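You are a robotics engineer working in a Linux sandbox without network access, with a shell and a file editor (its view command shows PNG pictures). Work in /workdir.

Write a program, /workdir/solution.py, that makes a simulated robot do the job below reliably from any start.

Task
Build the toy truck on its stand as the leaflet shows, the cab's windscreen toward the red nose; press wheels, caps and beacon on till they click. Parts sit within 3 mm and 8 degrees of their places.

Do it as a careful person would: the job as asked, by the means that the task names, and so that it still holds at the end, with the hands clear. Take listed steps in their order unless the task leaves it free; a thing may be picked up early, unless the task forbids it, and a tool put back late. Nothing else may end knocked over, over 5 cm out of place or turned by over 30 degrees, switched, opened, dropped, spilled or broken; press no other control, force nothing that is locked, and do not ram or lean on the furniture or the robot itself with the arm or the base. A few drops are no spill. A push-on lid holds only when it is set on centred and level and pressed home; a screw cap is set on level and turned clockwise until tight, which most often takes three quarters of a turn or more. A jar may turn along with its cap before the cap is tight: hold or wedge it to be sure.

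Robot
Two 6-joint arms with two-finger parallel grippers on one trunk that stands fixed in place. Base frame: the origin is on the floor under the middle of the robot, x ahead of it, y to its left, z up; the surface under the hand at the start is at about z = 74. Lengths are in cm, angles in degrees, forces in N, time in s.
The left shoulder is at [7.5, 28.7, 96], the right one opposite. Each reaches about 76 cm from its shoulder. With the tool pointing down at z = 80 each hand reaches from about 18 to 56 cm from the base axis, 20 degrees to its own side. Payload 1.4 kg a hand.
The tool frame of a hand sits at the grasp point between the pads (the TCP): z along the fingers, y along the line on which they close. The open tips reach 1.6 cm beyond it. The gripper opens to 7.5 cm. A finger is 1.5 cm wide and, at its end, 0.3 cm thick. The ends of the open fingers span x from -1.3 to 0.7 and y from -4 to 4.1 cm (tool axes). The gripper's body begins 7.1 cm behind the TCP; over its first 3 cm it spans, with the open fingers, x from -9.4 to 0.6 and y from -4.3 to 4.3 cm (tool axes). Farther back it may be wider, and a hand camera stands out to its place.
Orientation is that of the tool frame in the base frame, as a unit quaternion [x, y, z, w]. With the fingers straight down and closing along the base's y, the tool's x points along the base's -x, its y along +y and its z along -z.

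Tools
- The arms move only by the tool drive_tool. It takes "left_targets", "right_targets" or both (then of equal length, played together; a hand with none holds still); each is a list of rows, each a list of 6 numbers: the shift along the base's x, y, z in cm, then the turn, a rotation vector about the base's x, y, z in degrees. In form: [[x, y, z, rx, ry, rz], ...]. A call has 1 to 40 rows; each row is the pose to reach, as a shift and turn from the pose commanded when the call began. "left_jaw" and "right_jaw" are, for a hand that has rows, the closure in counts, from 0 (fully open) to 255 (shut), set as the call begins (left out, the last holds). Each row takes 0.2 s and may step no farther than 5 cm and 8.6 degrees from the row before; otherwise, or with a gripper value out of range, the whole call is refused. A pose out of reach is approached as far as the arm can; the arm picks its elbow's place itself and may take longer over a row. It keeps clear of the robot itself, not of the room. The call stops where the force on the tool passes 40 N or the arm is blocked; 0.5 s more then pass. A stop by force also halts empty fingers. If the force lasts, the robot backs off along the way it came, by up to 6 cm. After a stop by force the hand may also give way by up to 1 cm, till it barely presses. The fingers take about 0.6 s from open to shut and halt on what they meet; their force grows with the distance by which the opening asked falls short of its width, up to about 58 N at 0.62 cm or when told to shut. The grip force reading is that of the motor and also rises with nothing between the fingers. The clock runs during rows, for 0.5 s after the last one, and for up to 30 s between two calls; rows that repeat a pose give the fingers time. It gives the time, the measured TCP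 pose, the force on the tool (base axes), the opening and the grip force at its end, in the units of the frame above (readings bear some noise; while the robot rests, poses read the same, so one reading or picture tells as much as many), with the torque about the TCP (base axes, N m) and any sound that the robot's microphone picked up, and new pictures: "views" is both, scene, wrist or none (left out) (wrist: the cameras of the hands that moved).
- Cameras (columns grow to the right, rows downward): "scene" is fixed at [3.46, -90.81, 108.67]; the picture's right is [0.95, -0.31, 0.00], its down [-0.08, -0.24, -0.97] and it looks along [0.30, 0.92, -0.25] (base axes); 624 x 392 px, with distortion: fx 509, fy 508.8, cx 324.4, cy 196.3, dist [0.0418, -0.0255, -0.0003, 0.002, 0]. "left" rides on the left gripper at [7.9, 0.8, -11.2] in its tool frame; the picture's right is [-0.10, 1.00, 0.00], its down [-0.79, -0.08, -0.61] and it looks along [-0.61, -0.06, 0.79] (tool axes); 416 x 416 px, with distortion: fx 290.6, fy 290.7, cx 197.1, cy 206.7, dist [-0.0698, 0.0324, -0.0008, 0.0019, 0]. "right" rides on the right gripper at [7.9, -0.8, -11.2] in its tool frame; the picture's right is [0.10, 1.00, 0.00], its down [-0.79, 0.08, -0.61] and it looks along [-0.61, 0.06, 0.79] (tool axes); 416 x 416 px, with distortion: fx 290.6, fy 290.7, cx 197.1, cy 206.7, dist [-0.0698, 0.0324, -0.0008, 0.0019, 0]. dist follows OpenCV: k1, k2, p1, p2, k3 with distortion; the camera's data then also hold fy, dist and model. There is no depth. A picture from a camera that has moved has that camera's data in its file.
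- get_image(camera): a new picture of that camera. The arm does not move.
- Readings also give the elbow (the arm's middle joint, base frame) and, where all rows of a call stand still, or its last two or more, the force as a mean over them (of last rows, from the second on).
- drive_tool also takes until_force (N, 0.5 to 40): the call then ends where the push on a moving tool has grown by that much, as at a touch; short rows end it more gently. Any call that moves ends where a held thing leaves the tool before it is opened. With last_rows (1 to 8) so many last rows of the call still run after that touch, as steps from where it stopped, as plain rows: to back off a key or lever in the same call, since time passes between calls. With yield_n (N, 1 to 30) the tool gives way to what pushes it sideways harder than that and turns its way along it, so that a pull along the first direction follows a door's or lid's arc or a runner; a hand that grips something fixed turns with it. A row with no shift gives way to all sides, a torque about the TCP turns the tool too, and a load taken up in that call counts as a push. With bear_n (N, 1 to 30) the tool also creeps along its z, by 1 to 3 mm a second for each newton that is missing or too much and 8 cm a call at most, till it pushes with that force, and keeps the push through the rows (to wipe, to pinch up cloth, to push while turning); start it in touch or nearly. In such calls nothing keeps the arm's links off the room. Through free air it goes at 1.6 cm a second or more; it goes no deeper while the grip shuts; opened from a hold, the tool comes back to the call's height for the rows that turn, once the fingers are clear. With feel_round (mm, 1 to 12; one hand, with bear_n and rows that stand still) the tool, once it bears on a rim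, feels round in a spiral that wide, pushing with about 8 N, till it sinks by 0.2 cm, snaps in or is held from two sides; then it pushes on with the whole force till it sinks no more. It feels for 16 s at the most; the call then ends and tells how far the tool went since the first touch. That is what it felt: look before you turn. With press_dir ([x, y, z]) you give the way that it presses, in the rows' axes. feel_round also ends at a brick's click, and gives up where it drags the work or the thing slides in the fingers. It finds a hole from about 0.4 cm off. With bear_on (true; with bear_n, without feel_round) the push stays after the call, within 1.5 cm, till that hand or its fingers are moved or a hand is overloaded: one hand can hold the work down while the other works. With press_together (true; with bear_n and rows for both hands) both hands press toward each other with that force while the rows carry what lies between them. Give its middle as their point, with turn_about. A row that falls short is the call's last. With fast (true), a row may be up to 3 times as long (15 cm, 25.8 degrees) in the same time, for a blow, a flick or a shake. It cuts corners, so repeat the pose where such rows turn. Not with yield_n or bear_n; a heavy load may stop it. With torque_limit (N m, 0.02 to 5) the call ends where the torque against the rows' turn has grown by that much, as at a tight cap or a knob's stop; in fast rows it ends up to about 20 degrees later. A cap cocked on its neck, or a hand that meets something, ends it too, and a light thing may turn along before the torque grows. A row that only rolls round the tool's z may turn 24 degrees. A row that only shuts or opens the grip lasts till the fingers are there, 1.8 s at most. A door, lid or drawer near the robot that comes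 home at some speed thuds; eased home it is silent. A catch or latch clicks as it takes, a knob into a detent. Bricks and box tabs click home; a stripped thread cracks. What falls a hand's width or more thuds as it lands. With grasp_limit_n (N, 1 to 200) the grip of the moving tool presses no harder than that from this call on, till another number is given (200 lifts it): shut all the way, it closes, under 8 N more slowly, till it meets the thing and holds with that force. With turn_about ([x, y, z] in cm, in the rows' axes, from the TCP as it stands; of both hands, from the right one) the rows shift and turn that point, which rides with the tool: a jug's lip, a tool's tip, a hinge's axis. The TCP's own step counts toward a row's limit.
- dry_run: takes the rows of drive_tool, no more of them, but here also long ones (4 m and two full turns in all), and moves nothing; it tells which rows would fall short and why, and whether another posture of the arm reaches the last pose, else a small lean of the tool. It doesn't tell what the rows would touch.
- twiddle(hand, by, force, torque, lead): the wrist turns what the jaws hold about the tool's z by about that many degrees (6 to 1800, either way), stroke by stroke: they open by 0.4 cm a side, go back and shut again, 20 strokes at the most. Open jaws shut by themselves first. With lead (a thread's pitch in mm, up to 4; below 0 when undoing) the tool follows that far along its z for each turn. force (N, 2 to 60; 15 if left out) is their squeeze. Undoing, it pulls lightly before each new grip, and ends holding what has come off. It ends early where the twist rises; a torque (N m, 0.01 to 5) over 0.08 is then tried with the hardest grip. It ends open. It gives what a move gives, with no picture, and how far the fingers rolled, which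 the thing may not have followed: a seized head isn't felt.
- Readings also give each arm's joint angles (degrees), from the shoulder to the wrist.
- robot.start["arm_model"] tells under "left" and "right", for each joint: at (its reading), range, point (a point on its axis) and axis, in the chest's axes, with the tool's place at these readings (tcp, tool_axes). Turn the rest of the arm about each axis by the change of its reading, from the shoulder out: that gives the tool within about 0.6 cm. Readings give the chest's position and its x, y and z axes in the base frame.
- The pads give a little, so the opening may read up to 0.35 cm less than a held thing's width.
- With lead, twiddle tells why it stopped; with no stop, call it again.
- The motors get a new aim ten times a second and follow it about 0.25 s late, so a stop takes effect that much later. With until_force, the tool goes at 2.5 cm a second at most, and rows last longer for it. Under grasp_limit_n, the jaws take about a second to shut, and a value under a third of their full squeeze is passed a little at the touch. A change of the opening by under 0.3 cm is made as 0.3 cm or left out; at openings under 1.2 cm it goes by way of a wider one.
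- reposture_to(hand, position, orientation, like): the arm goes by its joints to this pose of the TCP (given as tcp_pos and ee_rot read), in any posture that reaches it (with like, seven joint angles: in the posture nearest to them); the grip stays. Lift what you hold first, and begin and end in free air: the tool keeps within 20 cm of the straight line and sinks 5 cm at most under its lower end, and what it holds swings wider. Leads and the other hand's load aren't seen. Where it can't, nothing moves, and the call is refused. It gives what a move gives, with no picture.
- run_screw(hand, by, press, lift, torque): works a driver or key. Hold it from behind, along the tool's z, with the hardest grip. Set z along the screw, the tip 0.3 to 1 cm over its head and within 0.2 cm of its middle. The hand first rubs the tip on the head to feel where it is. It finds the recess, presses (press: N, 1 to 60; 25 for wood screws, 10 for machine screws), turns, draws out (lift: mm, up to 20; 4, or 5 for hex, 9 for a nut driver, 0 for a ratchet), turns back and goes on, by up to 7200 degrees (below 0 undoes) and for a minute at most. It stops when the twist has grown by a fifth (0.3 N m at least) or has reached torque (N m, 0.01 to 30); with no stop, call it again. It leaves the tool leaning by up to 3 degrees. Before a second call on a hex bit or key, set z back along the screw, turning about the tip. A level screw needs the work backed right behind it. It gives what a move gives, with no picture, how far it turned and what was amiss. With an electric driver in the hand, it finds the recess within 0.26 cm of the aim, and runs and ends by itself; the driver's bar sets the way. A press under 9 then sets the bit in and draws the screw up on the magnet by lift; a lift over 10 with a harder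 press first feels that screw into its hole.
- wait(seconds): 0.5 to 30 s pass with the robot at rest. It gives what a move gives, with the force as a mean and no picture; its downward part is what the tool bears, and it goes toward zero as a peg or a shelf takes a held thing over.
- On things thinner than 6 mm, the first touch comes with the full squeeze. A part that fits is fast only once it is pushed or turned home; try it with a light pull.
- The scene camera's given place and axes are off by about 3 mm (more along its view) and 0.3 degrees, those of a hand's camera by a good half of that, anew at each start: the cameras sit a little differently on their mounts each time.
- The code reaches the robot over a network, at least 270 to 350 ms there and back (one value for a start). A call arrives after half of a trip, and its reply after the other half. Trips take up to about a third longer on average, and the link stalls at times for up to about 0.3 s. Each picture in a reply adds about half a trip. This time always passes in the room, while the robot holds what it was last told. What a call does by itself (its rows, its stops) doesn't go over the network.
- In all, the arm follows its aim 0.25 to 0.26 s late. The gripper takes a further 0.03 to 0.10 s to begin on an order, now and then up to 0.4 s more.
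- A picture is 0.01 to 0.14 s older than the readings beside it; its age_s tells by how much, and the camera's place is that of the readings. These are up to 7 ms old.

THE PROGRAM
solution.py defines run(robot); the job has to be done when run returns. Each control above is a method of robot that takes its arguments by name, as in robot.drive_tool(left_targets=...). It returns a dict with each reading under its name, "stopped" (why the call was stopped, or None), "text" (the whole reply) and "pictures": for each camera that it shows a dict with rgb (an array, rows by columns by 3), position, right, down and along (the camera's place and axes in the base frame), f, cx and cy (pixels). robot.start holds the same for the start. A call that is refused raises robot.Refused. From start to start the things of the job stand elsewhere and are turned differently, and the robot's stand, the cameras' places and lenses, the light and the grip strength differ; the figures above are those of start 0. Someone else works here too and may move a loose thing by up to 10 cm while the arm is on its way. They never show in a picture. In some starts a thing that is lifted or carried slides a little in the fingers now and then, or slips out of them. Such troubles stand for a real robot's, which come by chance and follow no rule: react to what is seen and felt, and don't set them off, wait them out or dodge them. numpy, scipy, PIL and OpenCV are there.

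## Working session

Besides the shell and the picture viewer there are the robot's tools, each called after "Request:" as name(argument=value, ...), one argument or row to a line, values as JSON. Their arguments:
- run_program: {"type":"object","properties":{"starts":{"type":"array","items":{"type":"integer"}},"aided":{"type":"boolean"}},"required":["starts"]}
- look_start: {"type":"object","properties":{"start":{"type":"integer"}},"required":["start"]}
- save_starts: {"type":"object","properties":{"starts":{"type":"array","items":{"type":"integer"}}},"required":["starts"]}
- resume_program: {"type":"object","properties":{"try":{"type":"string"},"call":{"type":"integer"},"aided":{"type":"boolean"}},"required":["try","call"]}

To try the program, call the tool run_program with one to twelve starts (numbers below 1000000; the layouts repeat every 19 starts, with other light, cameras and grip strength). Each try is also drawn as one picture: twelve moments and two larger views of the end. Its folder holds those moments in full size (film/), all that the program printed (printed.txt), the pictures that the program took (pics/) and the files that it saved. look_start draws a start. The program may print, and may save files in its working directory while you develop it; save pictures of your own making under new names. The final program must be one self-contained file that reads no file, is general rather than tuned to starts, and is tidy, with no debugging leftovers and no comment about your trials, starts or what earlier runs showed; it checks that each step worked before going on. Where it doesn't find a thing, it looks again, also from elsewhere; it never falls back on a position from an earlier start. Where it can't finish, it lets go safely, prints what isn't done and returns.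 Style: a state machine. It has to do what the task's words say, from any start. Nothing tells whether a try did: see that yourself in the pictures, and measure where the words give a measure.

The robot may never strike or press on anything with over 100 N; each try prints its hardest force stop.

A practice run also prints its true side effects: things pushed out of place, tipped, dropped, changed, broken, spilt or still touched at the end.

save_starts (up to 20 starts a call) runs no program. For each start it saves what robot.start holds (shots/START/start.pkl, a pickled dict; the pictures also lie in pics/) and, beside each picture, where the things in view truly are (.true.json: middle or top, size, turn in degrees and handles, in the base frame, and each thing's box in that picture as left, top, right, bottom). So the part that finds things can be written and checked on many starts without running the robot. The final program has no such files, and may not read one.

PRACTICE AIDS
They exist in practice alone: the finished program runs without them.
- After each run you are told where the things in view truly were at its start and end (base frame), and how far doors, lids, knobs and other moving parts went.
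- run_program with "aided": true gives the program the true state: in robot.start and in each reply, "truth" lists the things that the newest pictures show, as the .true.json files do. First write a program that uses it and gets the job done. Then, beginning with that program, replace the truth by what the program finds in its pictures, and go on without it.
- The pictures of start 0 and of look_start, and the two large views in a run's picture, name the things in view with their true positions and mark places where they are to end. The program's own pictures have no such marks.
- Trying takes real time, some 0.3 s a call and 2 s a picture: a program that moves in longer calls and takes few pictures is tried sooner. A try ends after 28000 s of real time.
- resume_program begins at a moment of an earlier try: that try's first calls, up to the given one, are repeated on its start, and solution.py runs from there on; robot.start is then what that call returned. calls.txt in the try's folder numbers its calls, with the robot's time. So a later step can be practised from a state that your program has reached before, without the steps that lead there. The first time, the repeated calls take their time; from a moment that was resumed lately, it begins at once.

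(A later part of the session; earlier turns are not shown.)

Request:
run_program(
  starts=[228,247,236,255,238,242,233,231,237,239,240,241],
  aided=true,
)

```text
start 228: the program ran to its end; ended at 1888 s after 573 calls; force stops 0; side effects: none; picture: runs/033_start228/film.png
truly, at the start (base frame, cm): drive motor middle [36.8, 27.0, 76.7], turned -163.0 degrees; drive motor middle [45.0, 12.2, 76.7], turned 100.0 degrees; drive motor middle [55.2, 33.3, 75.6], turned 73.0 degrees; drive motor middle [50.2, 14.5, 76.7], turned -85.0 degrees; spacer middle [21.6, -25.3, 74.6], turned 93.0 degrees; spacer middle [23.7, -21.1, 76.2], turned 123.0 degrees; spacer middle [41.7, -39.2, 75.1], turned 164.0 degrees; spacer middle [42.7, -28.6, 76.2], turned -95.0 degrees; truck deck middle [29.0, -3.5, 76.6], turned -91.0 degrees; truck cab middle [48.2, -35.5, 77.3], turned 166.0 degrees; battery pack middle [31.9, -18.9, 75.9], turned 12.0 degrees; bottle cap wheel middle [26.7, 21.5, 75.9], turned -105.0 degrees; bottle cap wheel middle [24.2, 11.0, 75.9], turned 102.0 degrees; bottle cap wheel middle [36.5, 34.7, 74.8], turned -60.0 degrees; bottle cap wheel middle [35.8, 16.0, 75.9], turned -90.0 degrees; post cap middle [55.7, -9.7, 74.9], turned 34.0 degrees
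truly, at the end (base frame, cm): drive motor middle [39.7, 0.8, 78.2], turned -91.0 degrees; drive motor middle [46.2, -7.6, 78.2], turned 90.0 degrees; drive motor middle [39.6, -7.5, 78.2], turned 89.0 degrees; drive motor middle [46.3, 0.7, 78.2], turned -91.0 degrees; spacer middle [40.9, -11.8, 78.2], turned -115.0 degrees; spacer middle [44.7, -11.9, 78.2], turned -82.0 degrees; truck deck middle [42.9, -3.4, 79.9], turned -91.0 degrees; truck cab middle [42.8, -8.0, 82.0], turned -91.0 degrees; battery pack middle [43.0, 0.2, 80.6], turned 89.0 degrees; bottle cap wheel middle [47.7, -9.7, 78.2], turned -90.0 degrees; bottle cap wheel middle [38.2, 2.9, 78.2], turned 89.0 degrees; bottle cap wheel middle [38.1, -9.6, 78.2], turned 89.0 degrees; bottle cap wheel middle [47.8, 2.7, 78.2], turned -91.0 degrees; post cap middle [45.0, 4.9, 80.5], turned -32.0 degrees; post cap middle [44.7, -11.9, 80.5], turned -87.0 degrees; post cap middle [41.2, 5.0, 80.5], turned 77.0 degrees
calls 573 real 2425 cpu 260

start 247: the program ran to its end; ended at 2046 s after 556 calls; force stops 0; side effects: none; picture: runs/033_start247/film.png
truly, at the start (base frame, cm): drive motor middle [36.8, 27.0, 76.7], turned -163.0 degrees; drive motor middle [45.0, 12.2, 76.7], turned 100.0 degrees; drive motor middle [55.2, 33.3, 75.6], turned 73.0 degrees; drive motor middle [50.2, 14.5, 76.7], turned -85.0 degrees; spacer middle [23.7, -21.1, 76.2], turned 123.0 degrees; spacer middle [41.7, -39.2, 75.1], turned 164.0 degrees; spacer middle [42.7, -28.6, 76.2], turned -95.0 degrees; truck deck middle [29.0, -3.5, 76.6], turned -91.0 degrees; truck cab middle [48.2, -35.5, 77.3], turned 166.0 degrees; battery pack middle [31.9, -18.9, 75.9], turned 12.0 degrees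; bottle cap wheel middle [26.7, 21.5, 75.9], turned -105.0 degrees; bottle cap wheel middle [24.2, 11.0, 75.9], turned 102.0 degrees; bottle cap wheel middle [36.5, 34.7, 74.8], turned -60.0 degrees; bottle cap wheel middle [35.8, 16.0, 75.9], turned -90.0 degrees; post cap middle [55.7, -9.7, 74.9], turned 34.0 degrees; post cap middle [49.8, -19.4, 75.8], turned 110.0 degrees
truly, at the end (base frame, cm): drive motor middle [46.3, -7.7, 78.2], turned 89.0 degrees; drive motor middle [39.8, 0.6, 78.2], turned -90.0 degrees; drive motor middle [39.7, -7.6, 78.2], turned 89.0 degrees; spacer middle [41.0, -11.9, 78.2], turned -68.0 degrees; spacer middle [44.8, -12.0, 78.2], turned -98.0 degrees; truck deck middle [39.7, -2.8, 81.1], turned -92.0 degrees; truck cab middle [48.2, -35.5, 77.3], turned 166.0 degrees; battery pack middle [31.9, -18.9, 75.9], turned 12.0 degrees; bottle cap wheel middle [38.3, 2.7, 78.2], turned 90.0 degrees; bottle cap wheel middle [47.9, 2.7, 78.2], turned -90.0 degrees; bottle cap wheel middle [38.2, -9.6, 78.2], turned 89.0 degrees; bottle cap wheel middle [47.7, -9.8, 78.2], turned -91.0 degrees; post cap middle [55.7, -9.7, 74.9], turned 34.0 degrees; post cap middle [49.8, -19.4, 75.8], turned 110.0 degrees; post cap middle [35.3, -37.3, 75.8], turned -124.0 degrees; post cap middle [40.8, -34.5, 75.8], turned -167.0 degrees
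Setback: the motor slipped out of the fingers.
Setback: the deck slipped out of the fingers.
Not done: 1 of 1, deck.
Not done: 4 of 4, cap.
Not done: 1 of 1, battery.
Not done: 1 of 1, cab.
Not done: 1 of 1, beacon.
calls 556 real 2488 cpu 325

start 236: the program ran to its end; ended at 1576 s after 516 calls; force stops 0; side effects: none; picture: runs/033_start236/film.png
truly, at the start (base frame, cm): drive motor middle [50.2, 34.8, 75.6], turned 13.0 degrees; drive motor middle [29.7, 15.4, 76.7], turned 148.0 degrees; drive motor middle [40.5, 26.0, 76.7], turned 78.0 degrees; drive motor middle [55.2, 14.5, 76.7], turned -85.0 degrees; spacer middle [54.0, -35.5, 76.2], turned 113.0 degrees; spacer middle [32.4, -19.8, 76.2], turned -67.0 degrees; spacer middle [38.2, -40.1, 75.1], turned 164.0 degrees; spacer middle [47.3, -26.8, 76.2], turned 53.0 degrees; truck deck middle [34.0, -3.5, 76.6], turned -91.0 degrees; truck cab middle [53.5, -20.1, 77.3], turned 89.0 degrees; battery pack middle [42.5, -22.8, 75.9], turned -104.0 degrees; bottle cap wheel middle [33.7, 31.3, 75.6], turned -44.0 degrees; bottle cap wheel middle [30.0, 22.2, 75.9], turned -78.0 degrees; bottle cap wheel middle [60.7, 30.7, 74.8], turned -169.0 degrees; bottle cap wheel middle [42.9, 15.7, 75.9], turned 4.0 degrees; post cap middle [36.3, -23.4, 75.8], turned 31.0 degrees
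truly, at the end (base frame, cm): drive motor middle [51.3, 0.6, 78.2], turned -90.0 degrees; drive motor middle [44.7, 0.7, 78.2], turned -90.0 degrees; drive motor middle [44.6, -7.7, 78.2], turned 90.0 degrees; truck deck middle [47.9, -3.5, 79.9], turned -90.0 degrees; truck cab middle [47.9, -8.1, 82.0], turned -90.0 degrees; battery pack middle [48.0, 0.2, 80.6], turned -90.0 degrees; bottle cap wheel middle [52.8, 2.7, 78.2], turned -90.0 degrees; bottle cap wheel middle [43.1, -9.7, 78.2], turned 90.0 degrees; bottle cap wheel middle [43.2, 2.7, 78.2], turned -90.0 degrees; post cap middle [46.1, 4.9, 80.5], turned -122.0 degrees; post cap middle [46.0, -11.9, 80.5], turned -101.0 degrees; post cap middle [49.9, 4.9, 80.5], turned 120.0 degrees; beacon middle [47.9, -8.1, 84.2], turned 23.0 degrees; red plug middle [51.9, 42.6, 74.6], turned -1.0 degrees; red lead middle [54.0, 50.8, 74.3]; red plug middle [56.1, 42.6, 74.6], turned -179.0 degrees
Setback: the battery is not to be seen clearly.
Setback: the cab does not sit in its place.
calls 516 real 2277 cpu 223

start 255: the program ran to its end; ended at 1967 s after 623 calls; force stops 0; side effects: none; picture: runs/033_start255/film.png
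truly, at the start (base frame, cm): drive motor middle [50.2, 34.8, 75.6], turned 13.0 degrees; drive motor middle [29.7, 15.4, 76.7], turned 148.0 degrees; drive motor middle [40.5, 26.0, 76.7], turned 78.0 degrees; drive motor middle [55.2, 14.5, 76.7], turned -85.0 degrees; spacer middle [54.0, -35.5, 76.2], turned 113.0 degrees; spacer middle [32.4, -19.8, 76.2], turned -67.0 degrees; spacer middle [38.2, -40.1, 75.1], turned 164.0 degrees; spacer middle [47.3, -26.8, 76.2], turned 53.0 degrees; truck deck middle [34.0, -3.5, 76.6], turned -91.0 degrees; truck cab middle [53.5, -20.1, 77.3], turned 89.0 degrees; battery pack middle [42.5, -22.8, 75.9], turned -104.0 degrees; bottle cap wheel middle [33.7, 31.3, 75.6], turned -44.0 degrees; bottle cap wheel middle [30.0, 22.2, 75.9], turned -78.0 degrees; bottle cap wheel middle [60.7, 30.7, 74.8], turned -169.0 degrees; bottle cap wheel middle [42.9, 15.7, 75.9], turned 4.0 degrees; post cap middle [36.3, -23.4, 75.8], turned 31.0 degrees
truly, at the end (base frame, cm): drive motor middle [51.4, 0.7, 78.2], turned -89.0 degrees; drive motor middle [44.7, 0.8, 78.2], turned -90.0 degrees; drive motor middle [51.3, -7.6, 78.2], turned 90.0 degrees; drive motor middle [44.8, -7.6, 78.2], turned 90.0 degrees; spacer middle [46.2, -11.8, 78.2], turned 94.0 degrees; spacer middle [49.9, -11.9, 78.2], turned 55.0 degrees; truck deck middle [48.1, -3.4, 79.9], turned -90.0 degrees; truck cab middle [48.1, -7.9, 82.0], turned -90.0 degrees; battery pack middle [48.1, 0.3, 80.6], turned -90.0 degrees; bottle cap wheel middle [52.9, 2.8, 78.2], turned -89.0 degrees; bottle cap wheel middle [43.2, 2.8, 78.2], turned 90.0 degrees; bottle cap wheel middle [52.8, -9.7, 78.2], turned -90.0 degrees; bottle cap wheel middle [43.3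, -9.6, 78.2], turned -90.0 degrees; post cap middle [50.0, 5.0, 80.5], turned 151.0 degrees; post cap middle [49.9, -11.8, 80.5], turned -101.0 degrees; post cap middle [46.2, 5.0, 80.5], turned 134.0 degrees
Setback: the motor may have left its place.
Setback: the motor does not sit in its place.
Setback: the cap is the wrong way round.
Setback: the cap is the wrong way round.
calls 623 real 2646 cpu 259

start 238: the program ran to its end; ended at 1543 s after 481 calls; force stops 0; side effects: none; picture: runs/033_start238/film.png
truly, at the start (base frame, cm): drive motor middle [56.1, 21.6, 75.1], turned -100.0 degrees; drive motor middle [31.8, 5.1, 76.7], turned -170.0 degrees; drive motor middle [44.6, 18.9, 76.7], turned -6.0 degrees; drive motor middle [50.2, 9.5, 76.7], turned -85.0 degrees; spacer middle [28.0, -27.9, 76.2], turned 56.0 degrees; spacer middle [22.1, -20.1, 74.6], turned 78.0 degrees; spacer middle [44.5, -32.1, 76.2], turned -23.0 degrees; spacer middle [28.1, -35.7, 76.2], turned 77.0 degrees; truck deck middle [29.0, -8.5, 76.6], turned -91.0 degrees; truck cab middle [49.5, -31.1, 77.3], turned 110.0 degrees; battery pack middle [47.5, -37.5, 75.9], turned 164.0 degrees; bottle cap wheel middle [23.0, 21.5, 75.8], turned -34.0 degrees; bottle cap wheel middle [28.0, 11.0, 75.9], turned -90.0 degrees; bottle cap wheel middle [46.6, 28.5, 74.8], turned 69.0 degrees; bottle cap wheel middle [35.7, 18.1, 75.9], turned 124.0 degrees; post cap middle [55.1, -14.9, 74.6], turned 83.0 degrees
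truly, at the end (base frame, cm): drive motor middle [46.4, -4.4, 78.2], turned -90.0 degrees; drive motor middle [39.8, -4.3, 78.2], turned -91.0 degrees; drive motor middle [46.3, -12.7, 78.2], turned 89.0 degrees; drive motor middle [39.7, -12.7, 78.2], turned 89.0 degrees; spacer middle [44.9, -17.0, 78.2], turned -17.0 degrees; spacer middle [41.1, -16.9, 78.2], turned -33.0 degrees; truck deck middle [43.0, -8.5, 79.9], turned -90.0 degrees; truck cab middle [43.0, -13.2, 82.0], turned -90.0 degrees; battery pack middle [43.1, -4.9, 80.6], turned -90.0 degrees; bottle cap wheel middle [38.3, -2.3, 78.2], turned -91.0 degrees; bottle cap wheel middle [47.7, -14.8, 78.2], turned 89.0 degrees; bottle cap wheel middle [38.2, -14.7, 78.2], turned -91.0 degrees; bottle cap wheel middle [47.9, -2.4, 78.2], turned -90.0 degrees; post cap middle [45.0, -0.2, 80.5], turned -26.0 degrees; post cap middle [44.8, -17.0, 80.5], turned 173.0 degrees; post cap middle [41.0, -16.9, 80.5], turned -133.0 degrees
calls 481 real 2128 cpu 235

start 242: the program ran to its end; ended at 1581 s after 505 calls; force stops 0; side effects: none; picture: runs/033_start242/film.png
truly, at the start (base frame, cm): drive motor middle [46.0, 26.6, 76.4], turned 94.0 degrees; drive motor middle [47.2, 13.0, 76.7], turned -117.0 degrees; drive motor middle [54.3, 27.7, 76.2], turned 107.0 degrees; drive motor middle [55.8, 15.6, 76.7], turned -78.0 degrees; spacer middle [27.5, -33.6, 75.1], turned 2.0 degrees; spacer middle [53.0, -38.9, 76.2], turned 124.0 degrees; spacer middle [41.1, -44.3, 75.1], turned -42.0 degrees; spacer middle [37.9, -43.2, 75.1], turned 63.0 degrees; truck deck middle [34.0, -8.5, 76.6], turned -91.0 degrees; truck cab middle [40.9, -24.8, 77.3], turned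 -83.0 degrees; battery pack middle [54.0, -32.0, 75.9], turned -84.0 degrees; bottle cap wheel middle [29.6, 21.1, 75.9], turned 41.0 degrees; bottle cap wheel middle [30.7, 10.0, 75.9], turned 20.0 degrees; bottle cap wheel middle [36.6, 27.4, 75.4], turned 110.0 degrees; bottle cap wheel middle [40.7, 15.5, 75.9], turned -17.0 degrees; post cap middle [33.3, 3.4, 75.8], turned 110.0 degrees
truly, at the end (base frame, cm): drive motor middle [51.3, -4.3, 78.2], turned -89.0 degrees; drive motor middle [44.7, -4.3, 78.2], turned -90.0 degrees; truck deck middle [48.0, -8.4, 79.9], turned -90.0 degrees; battery pack middle [48.0, -4.8, 80.6], turned -89.0 degrees; bottle cap wheel middle [43.2, -2.2, 78.2], turned -90.0 degrees; bottle cap wheel middle [52.8, -2.2, 78.2], turned 91.0 degrees; bottle cap wheel middle [43.2, -14.6, 78.2], turned -90.0 degrees; post cap middle [49.9, -16.8, 80.5], turned 139.0 degrees; post cap middle [46.1, -0.1, 80.5], turned -166.0 degrees; post cap middle [49.9, 0.0, 80.5], turned -35.0 degrees; red plug middle [51.9, 37.6, 74.6], turned -1.0 degrees; red plug middle [56.1, 37.6, 74.6], turned -179.0 degrees
Setback: the motor slipped out of the fingers.
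calls 505 real 2250 cpu 220

start 233: the program ran to its end; ended at 1863 s after 586 calls; force stops 0; side effects: none; picture: runs/033_start233/film.png
truly, at the start (base frame, cm): drive motor middle [49.7, 39.8, 75.6], turned -157.0 degrees; drive motor middle [46.5, 16.1, 76.7], turned -176.0 degrees; drive motor middle [40.2, 33.0, 76.7], turned -107.0 degrees; drive motor middle [60.3, 19.4, 76.7], turned 64.0 degrees; spacer middle [38.0, 13.9, 76.2], turned -69.0 degrees; spacer middle [35.6, -11.5, 76.2], turned 49.0 degrees; spacer middle [34.2, -29.1, 76.2], turned -142.0 degrees; spacer middle [38.8, -32.3, 76.2], turned 31.0 degrees; truck deck middle [39.0, 1.5, 76.6], turned -91.0 degrees; truck cab middle [51.7, -18.6, 77.3], turned -174.0 degrees; battery pack middle [44.9, -19.2, 75.9], turned 36.0 degrees; bottle cap wheel middle [33.0, 32.8, 75.7], turned 123.0 degrees; bottle cap wheel middle [35.1, 23.4, 75.9], turned -72.0 degrees; bottle cap wheel middle [49.6, 30.2, 75.9], turned -7.0 degrees; bottle cap wheel middle [45.8, 21.0, 75.9], turned -90.0 degrees; post cap middle [35.4, -19.6, 75.8], turned -67.0 degrees
truly, at the end (base frame, cm): drive motor middle [56.3, 5.7, 78.2], turned -89.0 degrees; drive motor middle [56.4, -2.5, 78.2], turned 90.0 degrees; drive motor middle [49.8, -2.6, 78.2], turned 91.0 degrees; drive motor middle [49.7, 5.7, 78.2], turned -90.0 degrees; truck deck middle [53.1, 1.6, 79.9], turned -89.0 degrees; truck cab middle [53.2, -3.0, 82.0], turned -89.0 degrees; battery pack middle [53.1, 5.1, 80.6], turned 91.0 degrees; bottle cap wheel middle [57.9, -4.6, 78.2], turned -90.0 degrees; bottle cap wheel middle [48.2, 7.7, 78.2], turned 90.0 degrees; bottle cap wheel middle [57.7, 7.8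, 78.2], turned -98.0 degrees; bottle cap wheel middle [48.3, -4.7, 78.2], turned 91.0 degrees; post cap middle [51.2, -6.9, 80.5], turned -66.0 degrees; post cap middle [54.8, 10.0, 80.5], turned -34.0 degrees; post cap middle [55.0, -6.8, 80.5], turned -92.0 degrees; post cap middle [51.0, 9.9, 80.5], turned 120.0 degrees; beacon middle [53.2, -3.0, 84.2], turned -44.0 degrees
Setback: the motor is not to be seen clearly.
Setback: the cap is not to be seen clearly.
Setback: the cap is not to be seen clearly.
calls 586 real 2496 cpu 257

start 231: the program ran to its end; ended at 1434 s after 462 calls; force stops 0; side effects: none; picture: runs/033_start231/film.png
truly, at the start (base frame, cm): drive motor middle [46.8, 33.3, 76.7], turned 156.0 degrees; drive motor middle [45.2, 17.8, 76.7], turned -173.0 degrees; drive motor middle [41.0, 39.1, 75.6], turned 28.0 degrees; drive motor middle [29.1, 20.9, 76.7], turned -98.0 degrees; spacer middle [44.9, -23.4, 76.2], turned -4.0 degrees; spacer middle [43.7, -19.7, 76.2], turned -149.0 degrees; spacer middle [33.0, -34.2, 75.1], turned 130.0 degrees; spacer middle [25.7, -29.5, 76.2], turned -63.0 degrees; truck deck middle [24.0, 1.5, 76.6], turned -91.0 degrees; truck cab middle [33.0, -19.7, 77.3], turned 115.0 degrees; battery pack middle [47.9, -11.1, 75.9], turned -66.0 degrees; bottle cap wheel middle [24.2, 38.6, 74.8], turned 0.0 degrees; bottle cap wheel middle [22.4, 16.2, 75.9], turned 75.0 degrees; bottle cap wheel middle [31.1, 34.4, 75.9], turned -70.0 degrees; bottle cap wheel middle [21.1, 31.4, 75.9], turned -26.0 degrees; post cap middle [36.0, -14.0, 75.8], turned 86.0 degrees
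truly, at the end (base frame, cm): drive motor middle [34.6, -2.5, 78.2], turned 89.0 degrees; drive motor middle [41.4, 5.7, 78.2], turned -90.0 degrees; drive motor middle [41.2, -2.6, 78.2], turned 89.0 degrees; drive motor middle [34.8, 5.7, 78.2], turned -90.0 degrees; spacer middle [39.7, -6.9, 78.2], turned -75.0 degrees; spacer middle [35.9, -6.8, 78.2], turned -162.0 degrees; truck deck middle [38.0, 1.5, 79.9], turned -91.0 degrees; truck cab middle [37.9, -3.0, 82.0], turned -91.0 degrees; battery pack middle [38.1, 5.1, 80.6], turned 89.0 degrees; bottle cap wheel middle [33.1, -4.5, 78.2], turned 89.0 degrees; bottle cap wheel middle [42.9, 7.7, 78.2], turned -90.0 degrees; bottle cap wheel middle [42.6, -4.7, 78.2], turned -91.0 degrees; bottle cap wheel middle [33.3, 7.8, 78.2], turned -90.0 degrees; post cap middle [36.3, 10.0, 80.5], turned -63.0 degrees; post cap middle [39.7, -6.9, 80.5], turned 3.0 degrees; post cap middle [35.9, -6.8, 80.5], turned 80.0 degrees
calls 462 real 1987 cpu 218

start 237: the program ran to its end; ended at 1992 s after 604 calls; force stops 0; side effects: none; picture: runs/033_start237/film.png
truly, at the start (base frame, cm): drive motor middle [61.8, 45.1, 75.6], turned 111.0 degrees; drive motor middle [58.8, 24.5, 76.7], turned -94.0 degrees; drive motor middle [50.0, 43.5, 76.0], turned 135.0 degrees; drive motor middle [66.1, 28.2, 76.7], turned 9.0 degrees; spacer middle [58.8, -10.3, 76.2], turned 51.0 degrees; spacer middle [49.8, -12.3, 76.2], turned 60.0 degrees; spacer middle [52.0, -33.0, 75.1], turned 11.0 degrees; truck deck middle [44.0, 6.5, 76.6], turned -91.0 degrees; truck cab middle [64.6, -21.4, 77.3], turned -67.0 degrees; battery pack middle [64.1, -11.1, 75.9], turned 157.0 degrees; bottle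 cap wheel middle [51.3, 27.2, 75.9], turned 180.0 degrees; bottle cap wheel middle [42.5, 27.7, 75.9], turned 38.0 degrees; bottle cap wheel middle [50.8, 35.0, 75.9], turned -90.0 degrees; bottle cap wheel middle [57.6, 32.8, 75.9], turned 112.0 degrees; post cap middle [54.1, -12.3, 75.8], turned 120.0 degrees; post cap middle [38.6, 7.7, 75.8], turned 142.0 degrees
truly, at the end (base frame, cm): drive motor middle [61.4, 2.4, 78.2], turned 91.0 degrees; drive motor middle [61.3, 10.6, 78.2], turned -90.0 degrees; drive motor middle [54.7, 10.6, 78.2], turned -90.0 degrees; drive motor middle [54.8, 2.3, 78.2], turned 91.0 degrees; spacer middle [60.0, -1.9, 78.2], turned -12.0 degrees; spacer middle [56.2, -1.9, 78.2], turned -169.0 degrees; truck deck middle [58.1, 6.5, 79.9], turned -90.0 degrees; truck cab middle [58.1, 2.0, 82.0], turned -90.0 degrees; battery pack middle [58.1, 10.2, 80.6], turned -89.0 degrees; bottle cap wheel middle [62.8, 12.7, 78.2], turned -90.0 degrees; bottle cap wheel middle [62.9, 0.4, 78.2], turned 103.0 degrees; bottle cap wheel middle [53.4, 0.2, 78.2], turned 91.0 degrees; bottle cap wheel middle [53.2, 12.7, 78.2], turned -90.0 degrees; post cap middle [56.0, 14.9, 80.5], turned -94.0 degrees; post cap middle [59.8, 14.9, 80.5], turned 103.0 degrees; post cap middle [60.0, -1.9, 80.5], turned 9.0 degrees
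Setback: no room to press the part home.
Setback: the wheel did not click.
calls 604 real 2761 cpu 267

start 239: the program ran to its end; ended at 1820 s after 568 calls; force stops 0; side effects: none; picture: runs/033_start239/film.png
truly, at the start (base frame, cm): drive motor middle [49.5, 43.7, 76.1], turned -82.0 degrees; drive motor middle [53.8, 24.5, 76.7], turned -94.0 degrees; drive motor middle [45.9, 35.0, 76.7], turned -75.0 degrees; drive motor middle [60.2, 24.5, 76.7], turned -85.0 degrees; spacer middle [34.7, -6.0, 76.2], turned -18.0 degrees; spacer middle [38.2, -8.8, 76.2], turned -73.0 degrees; spacer middle [40.5, -19.4, 76.2], turned -84.0 degrees; spacer middle [47.1, -21.7, 76.2], turned -18.0 degrees; truck deck middle [39.0, 6.5, 76.6], turned -91.0 degrees; truck cab middle [57.7, -23.7, 77.3], turned 22.0 degrees; battery pack middle [44.4, -12.6, 75.9], turned -29.0 degrees; bottle cap wheel middle [35.2, 40.4, 75.9], turned 92.0 degrees; bottle cap wheel middle [32.8, 27.5, 75.7], turned 18.0 degrees; bottle cap wheel middle [52.2, 35.3, 75.9], turned -116.0 degrees; bottle cap wheel middle [47.3, 21.3, 75.9], turned -40.0 degrees; post cap middle [58.1, -11.7, 75.8], turned -141.0 degrees
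truly, at the end (base frame, cm): drive motor middle [49.6, 2.5, 78.2], turned 88.0 degrees; drive motor middle [49.8, 10.8, 78.2], turned -92.0 degrees; drive motor middle [56.4, 10.6, 78.2], turned -92.0 degrees; spacer middle [50.8, -1.8, 78.2], turned -5.0 degrees; spacer middle [54.6, -1.9, 78.2], turned -147.0 degrees; truck deck middle [53.1, 6.6, 79.9], turned -92.0 degrees; truck cab middle [52.9, 2.0, 82.0], turned -92.0 degrees; battery pack middle [53.2, 10.2, 80.6], turned 88.0 degrees; bottle cap wheel middle [57.7, 0.2, 78.2], turned 88.0 degrees; bottle cap wheel middle [58.0, 12.6, 78.2], turned -92.0 degrees; bottle cap wheel middle [48.4, 12.9, 78.2], turned 88.0 degrees; bottle cap wheel middle [48.0, 0.5, 78.2], turned 88.0 degrees; post cap middle [54.7, -1.9, 80.5], turned 108.0 degrees; post cap middle [51.4, 15.0, 80.5], turned -154.0 degrees; post cap middle [55.2, 14.9, 80.5], turned 36.0 degrees; post cap middle [50.9, -1.8, 80.5], turned -34.0 degrees
calls 568 real 2534 cpu 252

start 240: the program ran to its end; ended at 1827 s after 593 calls; force stops 0; side effects: none; picture: runs/033_start240/film.png
truly, at the start (base frame, cm): drive motor middle [60.2, 25.2, 75.6], turned 100.0 degrees; drive motor middle [31.7, 31.7, 75.6], turned -3.0 degrees; drive motor middle [50.0, 24.2, 76.7], turned -164.0 degrees; drive motor middle [55.8, 13.2, 76.7], turned 40.0 degrees; spacer middle [30.3, 8.2, 76.2], turned 134.0 degrees; spacer middle [54.8, -33.3, 76.2], turned 133.0 degrees; spacer middle [29.4, -42.4, 75.1], turned 133.0 degrees; spacer middle [41.5, -38.3, 75.1], turned 106.0 degrees; truck deck middle [34.0, -3.5, 76.6], turned -91.0 degrees; truck cab middle [50.3, -25.8, 77.3], turned 158.0 degrees; battery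 pack middle [54.7, -19.0, 75.9], turned 132.0 degrees; bottle cap wheel middle [32.9, 23.2, 75.9], turned -52.0 degrees; bottle cap wheel middle [29.2, 14.7, 75.9], turned -31.0 degrees; bottle cap wheel middle [49.9, 33.3, 74.8], turned 168.0 degrees; bottle cap wheel middle [40.7, 13.1, 75.9], turned -179.0 degrees; post cap middle [41.1, -19.1, 75.8], turned 28.0 degrees
truly, at the end (base frame, cm): drive motor middle [51.3, 0.6, 78.2], turned -91.0 degrees; drive motor middle [51.2, -7.7, 78.2], turned 90.0 degrees; drive motor middle [44.6, -7.7, 78.2], turned 91.0 degrees; drive motor middle [44.7, 0.6, 78.2], turned -90.0 degrees; spacer middle [46.0, 4.9, 78.2], turned -61.0 degrees; spacer middle [46.1, -11.9, 78.2], turned -180.0 degrees; spacer middle [49.9, -11.9, 78.2], turned -138.0 degrees; truck deck middle [48.0, -3.5, 79.9], turned -90.0 degrees; truck cab middle [48.0, -8.1, 82.0], turned -90.0 degrees; battery pack middle [47.9, 0.1, 80.6], turned 90.0 degrees; bottle cap wheel middle [43.2, 2.7, 78.2], turned -90.0 degrees; bottle cap wheel middle [43.2, -9.7, 78.2], turned -89.0 degrees; bottle cap wheel middle [52.7, -9.7, 78.2], turned -90.0 degrees; bottle cap wheel middle [52.8, 2.6, 78.2], turned 89.0 degrees; post cap middle [46.1, 4.9, 80.5], turned 2.0 degrees; post cap middle [49.9, -11.9, 80.5], turned -135.0 degrees
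Setback: the wheel does not go in.
Setback: the wheel does not go in.
calls 593 real 2588 cpu 286

start 241: the program ran to its end; ended at 1687 s after 523 calls; force stops 0; side effects: none; picture: runs/033_start241/film.png
truly, at the start (base frame, cm): drive motor middle [60.7, 34.1, 75.6], turned -88.0 degrees; drive motor middle [50.9, 22.5, 76.7], turned 158.0 degrees; drive motor middle [62.7, 40.5, 75.1], turned 56.0 degrees; drive motor middle [32.0, 25.7, 76.7], turned -154.0 degrees; spacer middle [32.0, 19.2, 76.2], turned -157.0 degrees; spacer middle [27.8, -10.2, 75.1], turned 139.0 degrees; spacer middle [31.1, -32.0, 75.1], turned -126.0 degrees; spacer middle [43.9, -25.8, 76.2], turned -146.0 degrees; truck deck middle [34.0, 6.5, 76.6], turned -91.0 degrees; truck cab middle [42.6, -13.8, 77.3], turned -98.0 degrees; battery pack middle [53.7, -10.5, 75.9], turned -105.0 degrees; bottle cap wheel middle [31.3, 40.9, 75.8], turned -76.0 degrees; bottle cap wheel middle [34.3, 33.8, 75.9], turned 77.0 degrees; bottle cap wheel middle [44.0, 37.8, 75.9], turned -60.0 degrees; bottle cap wheel middle [41.5, 29.5, 75.9], turned 8.0 degrees; post cap middle [27.2, -7.4, 74.6], turned -87.0 degrees
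truly, at the end (base frame, cm): drive motor middle [51.4, 10.6, 78.2], turned -91.0 degrees; drive motor middle [44.8, 10.7, 78.2], turned -91.0 degrees; drive motor middle [51.3, 2.2, 78.2], turned 89.0 degrees; drive motor middle [44.7, 2.4, 78.2], turned 89.0 degrees; truck deck middle [48.0, 6.5, 79.9], turned -91.0 degrees; truck cab middle [47.9, 1.9, 82.0], turned -91.0 degrees; battery pack middle [48.0, 10.1, 80.6], turned 90.0 degrees; bottle cap wheel middle [43.2, 0.4, 78.2], turned 89.0 degrees; bottle cap wheel middle [52.9, 12.6, 78.2], turned 89.0 degrees; bottle cap wheel middle [43.3, 12.8, 78.2], turned 89.0 degrees; bottle cap wheel middle [52.7, 0.2, 78.2], turned -92.0 degrees; post cap middle [50.1, 14.8, 80.5], turned -89.0 degrees; post cap middle [46.3, 14.9, 80.5], turned 158.0 degrees; post cap middle [46.0, -1.9, 80.5], turned 138.0 degrees; post cap middle [49.8, -2.0, 80.5], turned 130.0 degrees; beacon middle [47.9, 1.9, 84.2], turned 30.0 degrees
Setback: the fingers missed the motor.
Setback: the cap did not click.
Setback: the cab may have left its place.
calls 523 real 2250 cpu 229
```

```bash
cd /workdir; ls; ls runs | tail -30; cat nn.sh; wc -l src/*
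```

```text
ba.pkl
ba.py
bat.py
build.py
c1.py
cal0.pkl
cams0.pkl
capset.pkl
ck.py
dev.py
dry.py
e1.py
e2.py
e3.py
e4.py
e5.py
ed.py
edge.py
ends.pkl
ends2.pkl
fix.py
g1.py
geo.py
kin.py
lags.npy
last.py
lint.py
m2.py
m3.py
mem.py
mont.py
nn.sh
p.sh
picks.pkl
picks.py
pics
rec.py
replay.py
resume.txt
runs
same.py
seen.pkl
sheet.py
shots
show.py
solution.py
solution_030.py
solution_031.py
src
src_019
src_020
src_021
src_023
src_025
src_028
src_029
src_030
src_031
src_bak1
src_bak2
src_bak3
start0
sv.py
t1.py
t10.py
t100.py
t101.py
t102.py
t103.py
t104.pkl
t104.py
t105.py
t106.py
t107.py
t108.py
t109.py
t11.py
t12.py
t13.py
t14.py
t15.py
t16.py
t17.py
t18.py
t19.py
t2.py
t20.py
t21.py
t22.py
t23.py
t24.py
t25.py
t26.py
t27.py
t28.py
t29.py
t3.py
t30.py
t31.py
t32.py
t33.py
t34.py
t35.py
t36.py
t37.py
t38.py
t39.py
t4.py
t40.py
t41.py
t42.py
t43.py
t44.py
t45.py
t46.py
t47.py
t48.py
t49.py
t5.py
t50.py
t51.py
t52.py
t53.py
t54.py
t55.py
t56.py
t57.py
t58.py
t59.py
t6.py
t60.py
t61.py
t62.py
t63.py
t64.py
t65.py
t66.py
t67.py
t68.py
t69.py
t7.py
t70.py
t71.py
t72.py
t73.py
t74.py
t75.py
t76.py
t77.py
t78.py
t79.py
t8.py
t80.py
t81.py
t82.py
t83.py
t84.py
t85.py
t86.py
t87.py
t88.py
t89.py
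t9.py
t90.py
t91.py
t92.py
t93.py
t94.py
t95.py
t96.py
t97.py
t98.py
t99.py
tab.py
te.py
v
w.txt
wrapl.py
xlib.py
029_start208
029_start209
029_start210
029_start211
030_start200
030_start201
030_start204
030_start209
030_start212
030_start213
030_start214
030_start215
030_start216
030_start217
030_start218
030_start223
031_start209
032_start209
033_start228
033_start231
033_start233
033_start236
033_start237
033_start238
033_start239
033_start240
033_start241
033_start242
033_start247
033_start255
#!/bin/bash
# nn.sh run from to [width]
awk -v a=$2 -v b=$3 '{ if (match($0,/[#@][0-9]+/)) n=substr($0,RSTART+1,RLENGTH-1)+0; if (n>=a && n<=b) print }' runs/$1/notes.txt | grep -vE '^(choose|release|plan|recover|bring|insert|check|pick) @' | grep -vE "${5:-^  #[0-9]+ [lr] }" | sed -E 's/ +/ /g; s/\[ /[/g; s/ \]/]/g' | cut -c1-${4:-170}
   111 src/a_geom.py
   152 src/b_shapes.py
   206 src/c_parts.py
   402 src/d_vision.py
    82 src/e_arm.py
   173 src/f_belief.py
   659 src/g_scene.py
   203 src/h_room.py
   246 src/i_hand.py
   434 src/j_plan.py
   615 src/k_job.py
     5 src/l_run.py
  3288 total
```

```bash
cd /workdir; ls runs/033_start247* | head -50; wc -l runs/033_start247*/notes.txt; grep -n -i "deck" runs/033_start247*/notes.txt | cut -c1-220 | head -80
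```

```text
calls.txt
ck
film
film.png
log.pkl
notes.txt
pics
printed.txt
seen.pkl
solution.py
755 runs/033_start247/notes.txt
583:study @391 deck left
585:plan @392 deck left
586:  move deck right w 5.6 cost 0.1 z [ 0.  0. -1.] [ 0. -0. -1.] from [29.3 -3.9 76.5] to [43.3 -3.9 79.9] seat
587:pick @392 deck left
593:bring @399 deck right
596:  SETBACK @401 bring: the deck slipped out of the fingers
597:recover @401 deck right
598:choose @402 deck right
599:look_over @402 deck right
604:choose @406 deck right
605:search @406 deck right
609:choose @409 deck right
610:search @409 deck right
611:choose @409 deck right
612:search @409 deck right
629:choose @428 deck left
630:look_over @428 deck left
635:choose @433 deck left
636:search @433 deck left
640:choose @436 deck left
641:search @436 deck left
658:choose @456 deck right
659:look_over @456 deck right
664:choose @461 deck right
665:search @461 deck right
682:choose @480 deck left
683:look_over @480 deck left
688:choose @485 deck left
689:search @485 deck left
706:choose @507 deck right
707:look_over @507 deck right
712:choose @512 deck right
713:search @512 deck right
730:choose @530 deck left
731:look_over @530 deck left
736:choose @534 deck left
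737:search @534 deck left
754:choose @555 deck right
755:finish @555 deck right
```

```bash
cd /workdir; sed -n 575,660p runs/033_start247/notes.txt | cut -c1-260; cat runs/033_start247/printed.txt | tail; ls runs/033_start247/pics | sed -n '1,400p' | awk -F_ '$1>=385 && $1<=432' | grep png | tr '\n' ' '
```

```text
  I   adv #389 off [-0.13  0.08  2.8 ] ang 0.4 F [0. 0. 1.] w 1.10 
release @389 spacer left
  I in #389 off [-0.13  0.08  2.8 ] ang 0.4 F [0. 0. 1.] w 1.10 
  #391 l cha:35,61/26/0 sta:54,76/18/1 mot:77,96/53/1 mot:59,74/5/1! mot:37,62/9/1 whe:61,73/27/0 spa:93,99/62/0
check @391 spacer left
  I verdict #391 spacer True 0.5189069
  I sits spacer #391 off [ 0.03 -0.04 -0.  ] ang 0.8 F [-1.  0. -2.] w 1.90 
choose @391 spacer left
study @391 deck left
  #392 l cha:66,92/36/2 sta:53,93/25/1 mot:71,93/51/1 mot:71,97/14/1 whe:72,92/35/1 whe:62,83/10/1 spa:49,100/11/0 spa:73,98/21/0 dec:68,88/107/2
plan @392 deck left
  move deck right w 5.6 cost 0.1 z [ 0.  0. -1.] [ 0. -0. -1.] from [29.3 -3.9 76.5] to [43.3 -3.9 79.9] seat
pick @392 deck left
  #394 r cha:68,90/15/1 sta:51,90/20/2 dec:73,88/160/3 mot:55,99/4/0! mot:71,92/22/0 whe:81,94/17/0 whe:65,88/8/1
  #395 r cha:78,94/8/0 sta:50,88/17/1 dec:60,84/113/3 mot:64,89/5/0! whe:93,100/14/0 whe:86,97/7/1
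  I jaws #397 5.47 58.6 
  #398 r sta:65,98/12/3 dec:57,74/91/4
  #399 r cha:76,92/14/1 sta:45,85/18/2 dec:56,74/89/0 mot:57,85/8/1 whe:86,97/18/0 whe:69,81/15/1
bring @399 deck right
  #400 drive_tool stop=stopped in row 7 (right hand): the held thing left the tool; the commanded pose is now the measured one
  #400 r cha:28,72/10/0 sta:71,98/17/2 dec:6,14/7/1! mot:64,93/34/0 mot:75,95/30/1 whe:72,93/29/1 whe:49,62/10/0 whe:1,12/0/0! whe:2,23/0/0!
  SETBACK @401 bring: the deck slipped out of the fingers
recover @401 deck right
choose @402 deck right
look_over @402 deck right
  #403 r cha:17,29/33/0! sta:32,43/37/0! mot:60,87/54/0 mot:59,93/47/2 mot:0,3/0/0! mot:1,13/0/0! whe:68,96/24/0 whe:2,16/0/0! whe:3,23/1/0! spa:67,89/34/1 spa:1,15/0/0! spa:43,100/23/0 spa:1,5/0/0!
  #404 r cha:23,38/51/0! sta:23,48/28/0! mot:60,88/57/0 mot:58,90/56/1 mot:0,0/0/0! mot:2,27/2/0! whe:71,94/25/1 whe:54,89/20/0 whe:4,23/2/0! whe:3,28/1/0! spa:54,82/28/0 spa:1,12/0/0! spa:53,100/32/0 spa:1,5/0/0! bat:33,74/13/0 cap:83,99/59/0
  #405 r cha:26,43/52/0! sta:20,35/23/0! mot:61,83/58/0 mot:66,89/60/1 mot:0,4/0/0! mot:1,11/1/0! whe:70,94/25/0 whe:60,93/21/0 whe:6,25/3/0! whe:4,30/1/0! spa:50,93/32/0 spa:0,0/0/0! spa:55,100/27/0 spa:1,7/0/0! bat:30,78/7/0 cap:79,97/56/0
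  #406 r cha:35,60/72/1 sta:38,57/39/1! mot:65,91/58/0 mot:58,87/48/1 mot:0,3/0/0! mot:1,15/0/0! whe:74,96/26/0 whe:60,96/21/0 whe:2,21/1/0! whe:3,29/1/0! spa:78,94/38/0 spa:2,29/0/0! spa:60,84/38/0 spa:46,55/30/0 bat:43,57/19/1
choose @406 deck right
search @406 deck right
  #407 r cha:23,43/42/1! sta:31,45/32/0! mot:66,93/59/0 mot:62,94/48/0 mot:0,1/0/0! mot:0,5/0/0! whe:69,95/24/0 whe:2,19/1/0! whe:15,39/8/0! spa:57,73/28/0 spa:1,7/0/0! spa:34,81/16/0 spa:14,34/9/0!
  #408 r cha:19,39/33/1! sta:29,45/28/0! mot:66,93/59/0 mot:57,97/38/0 mot:0,1/0/0! mot:0,5/0/0! whe:70,94/24/0 whe:3,22/2/0! whe:11,39/6/0! spa:55,69/26/0 spa:1,10/0/0! spa:11,75/3/0! spa:6,21/3/0!
  #409 r cha:21,38/42/2! sta:14,31/15/1! mot:61,87/58/0 mot:60,88/56/0 mot:1,14/1/0! mot:1,6/0/0! whe:69,95/24/1 whe:45,75/7/0 whe:2,9/1/0! whe:2,20/1/0! spa:55,76/33/0 spa:1,9/0/0! spa:53,98/28/0 spa:0,3/0/0! bat:27,72/6/0 cap:68,100/10/0
choose @409 deck right
search @409 deck right
choose @409 deck right
search @409 deck right
  #410 r cha:14,21/10/0! sta:13,31/6/1! mot:39,76/12/0 mot:0,5/0/0! mot:0,3/0/0! whe:37,45/13/0! whe:37,52/20/0! spa:51,62/25/0 spa:2,23/0/0!
  #412 r cha:49,82/70/1 sta:54,76/51/2 mot:51,73/44/2 mot:5,25/3/0! whe:74,91/42/4 whe:5,28/0/0! spa:65,89/42/0 spa:50,84/31/0
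  #413 r cha:49,76/37/1 sta:78,96/28/0 mot:0,3/0/0! whe:49,61/19/0 spa:51,80/11/0 spa:66,87/41/0 bat:61,89/21/1
  #414 r cha:51,82/60/0 sta:54,91/19/0 whe:69,90/8/0 whe:66,82/7/0 spa:82,98/49/0 spa:76,96/43/0 bat:64,94/15/1 cap:69,86/49/0
  #415 r cab:59,79/118/1 cap:78,94/55/0 cap:85,100/29/0
  #417 r cab:76,95/114/1 bat:53,93/10/0 bea:75,89/43/0 cap:75,94/53/0 cap:62,92/44/0
  #418 r cha:75,100/7/1 sta:48,80/6/1 bea:59,74/60/1 cap:72,94/28/0 cap:82,98/58/0
  #419 r cab:60,78/112/2 cap:76,93/53/0 cap:73,92/49/0 cap:71,92/28/0
  #420 r cha:14,20/10/0! sta:14,29/7/1! mot:39,72/11/0 mot:0,3/0/0! mot:1,4/0/0! whe:39,50/13/0! whe:35,50/19/0! spa:50,62/23/0 spa:2,24/0/0!
  #421 r cha:50,79/89/1 sta:72,89/18/1 mot:68,85/48/1 mot:35,58/12/0! mot:39,76/18/1 mot:21,79/12/0 whe:62,93/19/0 whe:57,78/28/0 whe:32,66/8/0 whe:3,31/0/0! spa:23,77/8/0 spa:56,75/20/0 spa:83,98/54/0 spa:80,97/52/0 cap:69,94/14/1
  #423 l cha:4,29/2/0! sta:37,52/16/0! mot:1,6/0/0! mot:12,19/1/0! whe:36,52/15/0! spa:0,0/0/0! spa:1,18/0/0!
  #424 l cha:32,44/16/0! sta:6,50/1/0! mot:50,66/12/0 whe:69,96/12/0 spa:49,75/32/0 spa:0,0/0/0!
  #425 l 
  #426 l 
  #427 l NOGRID 
  #428 l NOGRID 
choose @428 deck left
look_over @428 deck left
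  #430 l cha:13,35/22/0! sta:10,22/10/0! mot:65,88/59/0 mot:70,88/64/0 mot:0,0/0/0! mot:5,14/4/0! whe:56,87/19/0 whe:43,87/15/0 whe:45,69/3/0! whe:34,46/18/0! spa:47,75/30/0 spa:0,0/0/0! spa:51,80/26/0 spa:2,17/0/0! cap:74,91/53/0
  #431 l cha:19,34/36/1! sta:17,27/18/0! mot:53,83/42/1 mot:68,90/61/0 mot:1,6/0/0! mot:1,17/1/0! whe:56,90/20/0 whe:4,27/1/0! whe:2,22/1/0! spa:45,79/21/0 spa:0,1/0/0! spa:50,99/26/0 spa:1,6/0/0! cab:59,77/84/3 cap:71,95/48/0 cap:71,94/50/0
  #432 l cha:22,40/43/0! sta:36,57/34/0! mot:53,74/43/1 mot:66,91/60/1 mot:0,4/0/0! mot:1,6/0/0! whe:63,93/22/0 whe:50,93/18/0 whe:10,52/5/0! whe:2,20/1/0! spa:58,92/37/0 spa:0,0/0/0! spa:52,99/25/0 spa:2,19/0/0! cab:74,98/12/1 cap:75,94/53/0
  #433 l cha:7,19/12/0! sta:11,23/10/0! mot:48,66/37/0 mot:60,81/56/0 mot:1,2/0/0! mot:4,27/3/0! whe:52,88/19/0 whe:24,28/9/0! whe:37,51/19/0! spa:27,39/9/1! spa:0,6/0/0! spa:49,79/30/0 spa:0,0/0/0! cab:69,89/83/4 cap:68,95/48/0 cap:75,97/53/0
choose @433 deck left
search @433 deck left
  #434 l cha:14,35/22/8! sta:32,43/23/0! mot:56,66/43/0 mot:57,69/49/0 mot:1,5/0/0! mot:1,9/0/0! whe:44,81/13/0 whe:39,80/13/0 whe:5,20/1/0! whe:40,57/20/0! spa:34,43/22/0! spa:0,0/0/0! spa:35,51/16/0! spa:2,13/0/0! cap:76,88/48/0
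  #435 l cha:2,5/0/1! sta:2,18/1/0! mot:0,1/0/0! mot:6,18/5/1! whe:20,32/4/0! whe:34,43/19/0! spa:0,7/0/0!
  #436 l cha:18,32/25/1! sta:19,39/10/1! mot:30,75/2/0! mot:36,62/15/0 mot:1,2/0/0! mot:0,0/0/0! whe:0,3/0/0! whe:0,0/0/0! spa:10,29/5/0! spa:13,100/1/0! spa:0,0/0/0! bat:52,91/23/2
choose @436 deck left
search @436 deck left
  #437 l bat:57,96/24/0
  #438 l cha:16,29/29/1! sta:15,22/15/0! mot:61,87/47/1 mot:68,90/60/0 mot:0,2/0/0! mot:0,2/0/0! whe:39,84/5/0! whe:58,91/20/0 whe:5,31/3/0! whe:30,43/16/0! spa:54,73/34/0 spa:0,0/0/0! spa:49,77/22/0 spa:1,11/0/0! cap:66,91/29/0
  #440 l 
  #441 l cha:52,78/16/0 sta:63,95/17/0 whe:25,72/3/0! spa:76,100/13/1 spa:86,97/18/0
  #442 l 
  #443 l cha:38,59/20/0! sta:45,83/15/0 mot:48,80/17/0 mot:1,8/0/0! whe:47,58/13/0 spa:52,76/30/0 spa:48,80/20/0
  #444 l 
  #445 l 
  #446 l bat:55,95/23/0
  #449 r cha:20,34/31/1! sta:19,41/18/1! mot:53,87/34/0 mot:65,95/61/1 mot:0,5/0/0! mot:0,1/0/0! whe:78,97/10/0 whe:55,93/9/0 whe:2,10/1/0! whe:5,34/2/0! spa:51,97/31/0 spa:0,0/0/0! bat:32,73/12/0 cap:80,100/20/0
  #451 r 
  #452 r cha:38,72/41/2 sta:38,46/18/1! mot:62,91/36/0 mot:0,1/0/0! whe:70,94/21/0 whe:4,35/2/0! spa:51,92/29/0 spa:31,56/19/0! bat:40,56/18/3 cap:73,96/51/1 cap:81,95/57/0 cap:55,88/38/1
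  #453 r cab:68,89/137/1 bea:76,99/17/0 cap:72,95/51/0 cap:53,87/37/0
  #454 r cab:76,99/102/2 cap:77,99/54/1 cap:61,96/43/1
  #455 r NOGRID bea:58,69/12/2
  #456 r NOGRID cab:70,80/55/2
choose @456 deck right
look_over @456 deck right
  #458 r cha:17,29/34/0! sta:32,44/37/0! mot:64,89/59/0 mot:62,96/51/0 mot:0,5/0/0! mot:1,16/0/0! whe:68,96/24/0 whe:1,12/0/0! whe:2,26/1/0! spa:65,90/33/0 spa:1,13/0/0! spa:41,100/22/0 spa:0,3/0/0!
Setback: the motor slipped out of the fingers.
Setback: the deck slipped out of the fingers.
Not done: 1 of 1, deck.
Not done: 4 of 4, cap.
Not done: 1 of 1, battery.
Not done: 1 of 1, cab.
Not done: 1 of 1, beacon.
calls 556 real 2488 cpu 325
```

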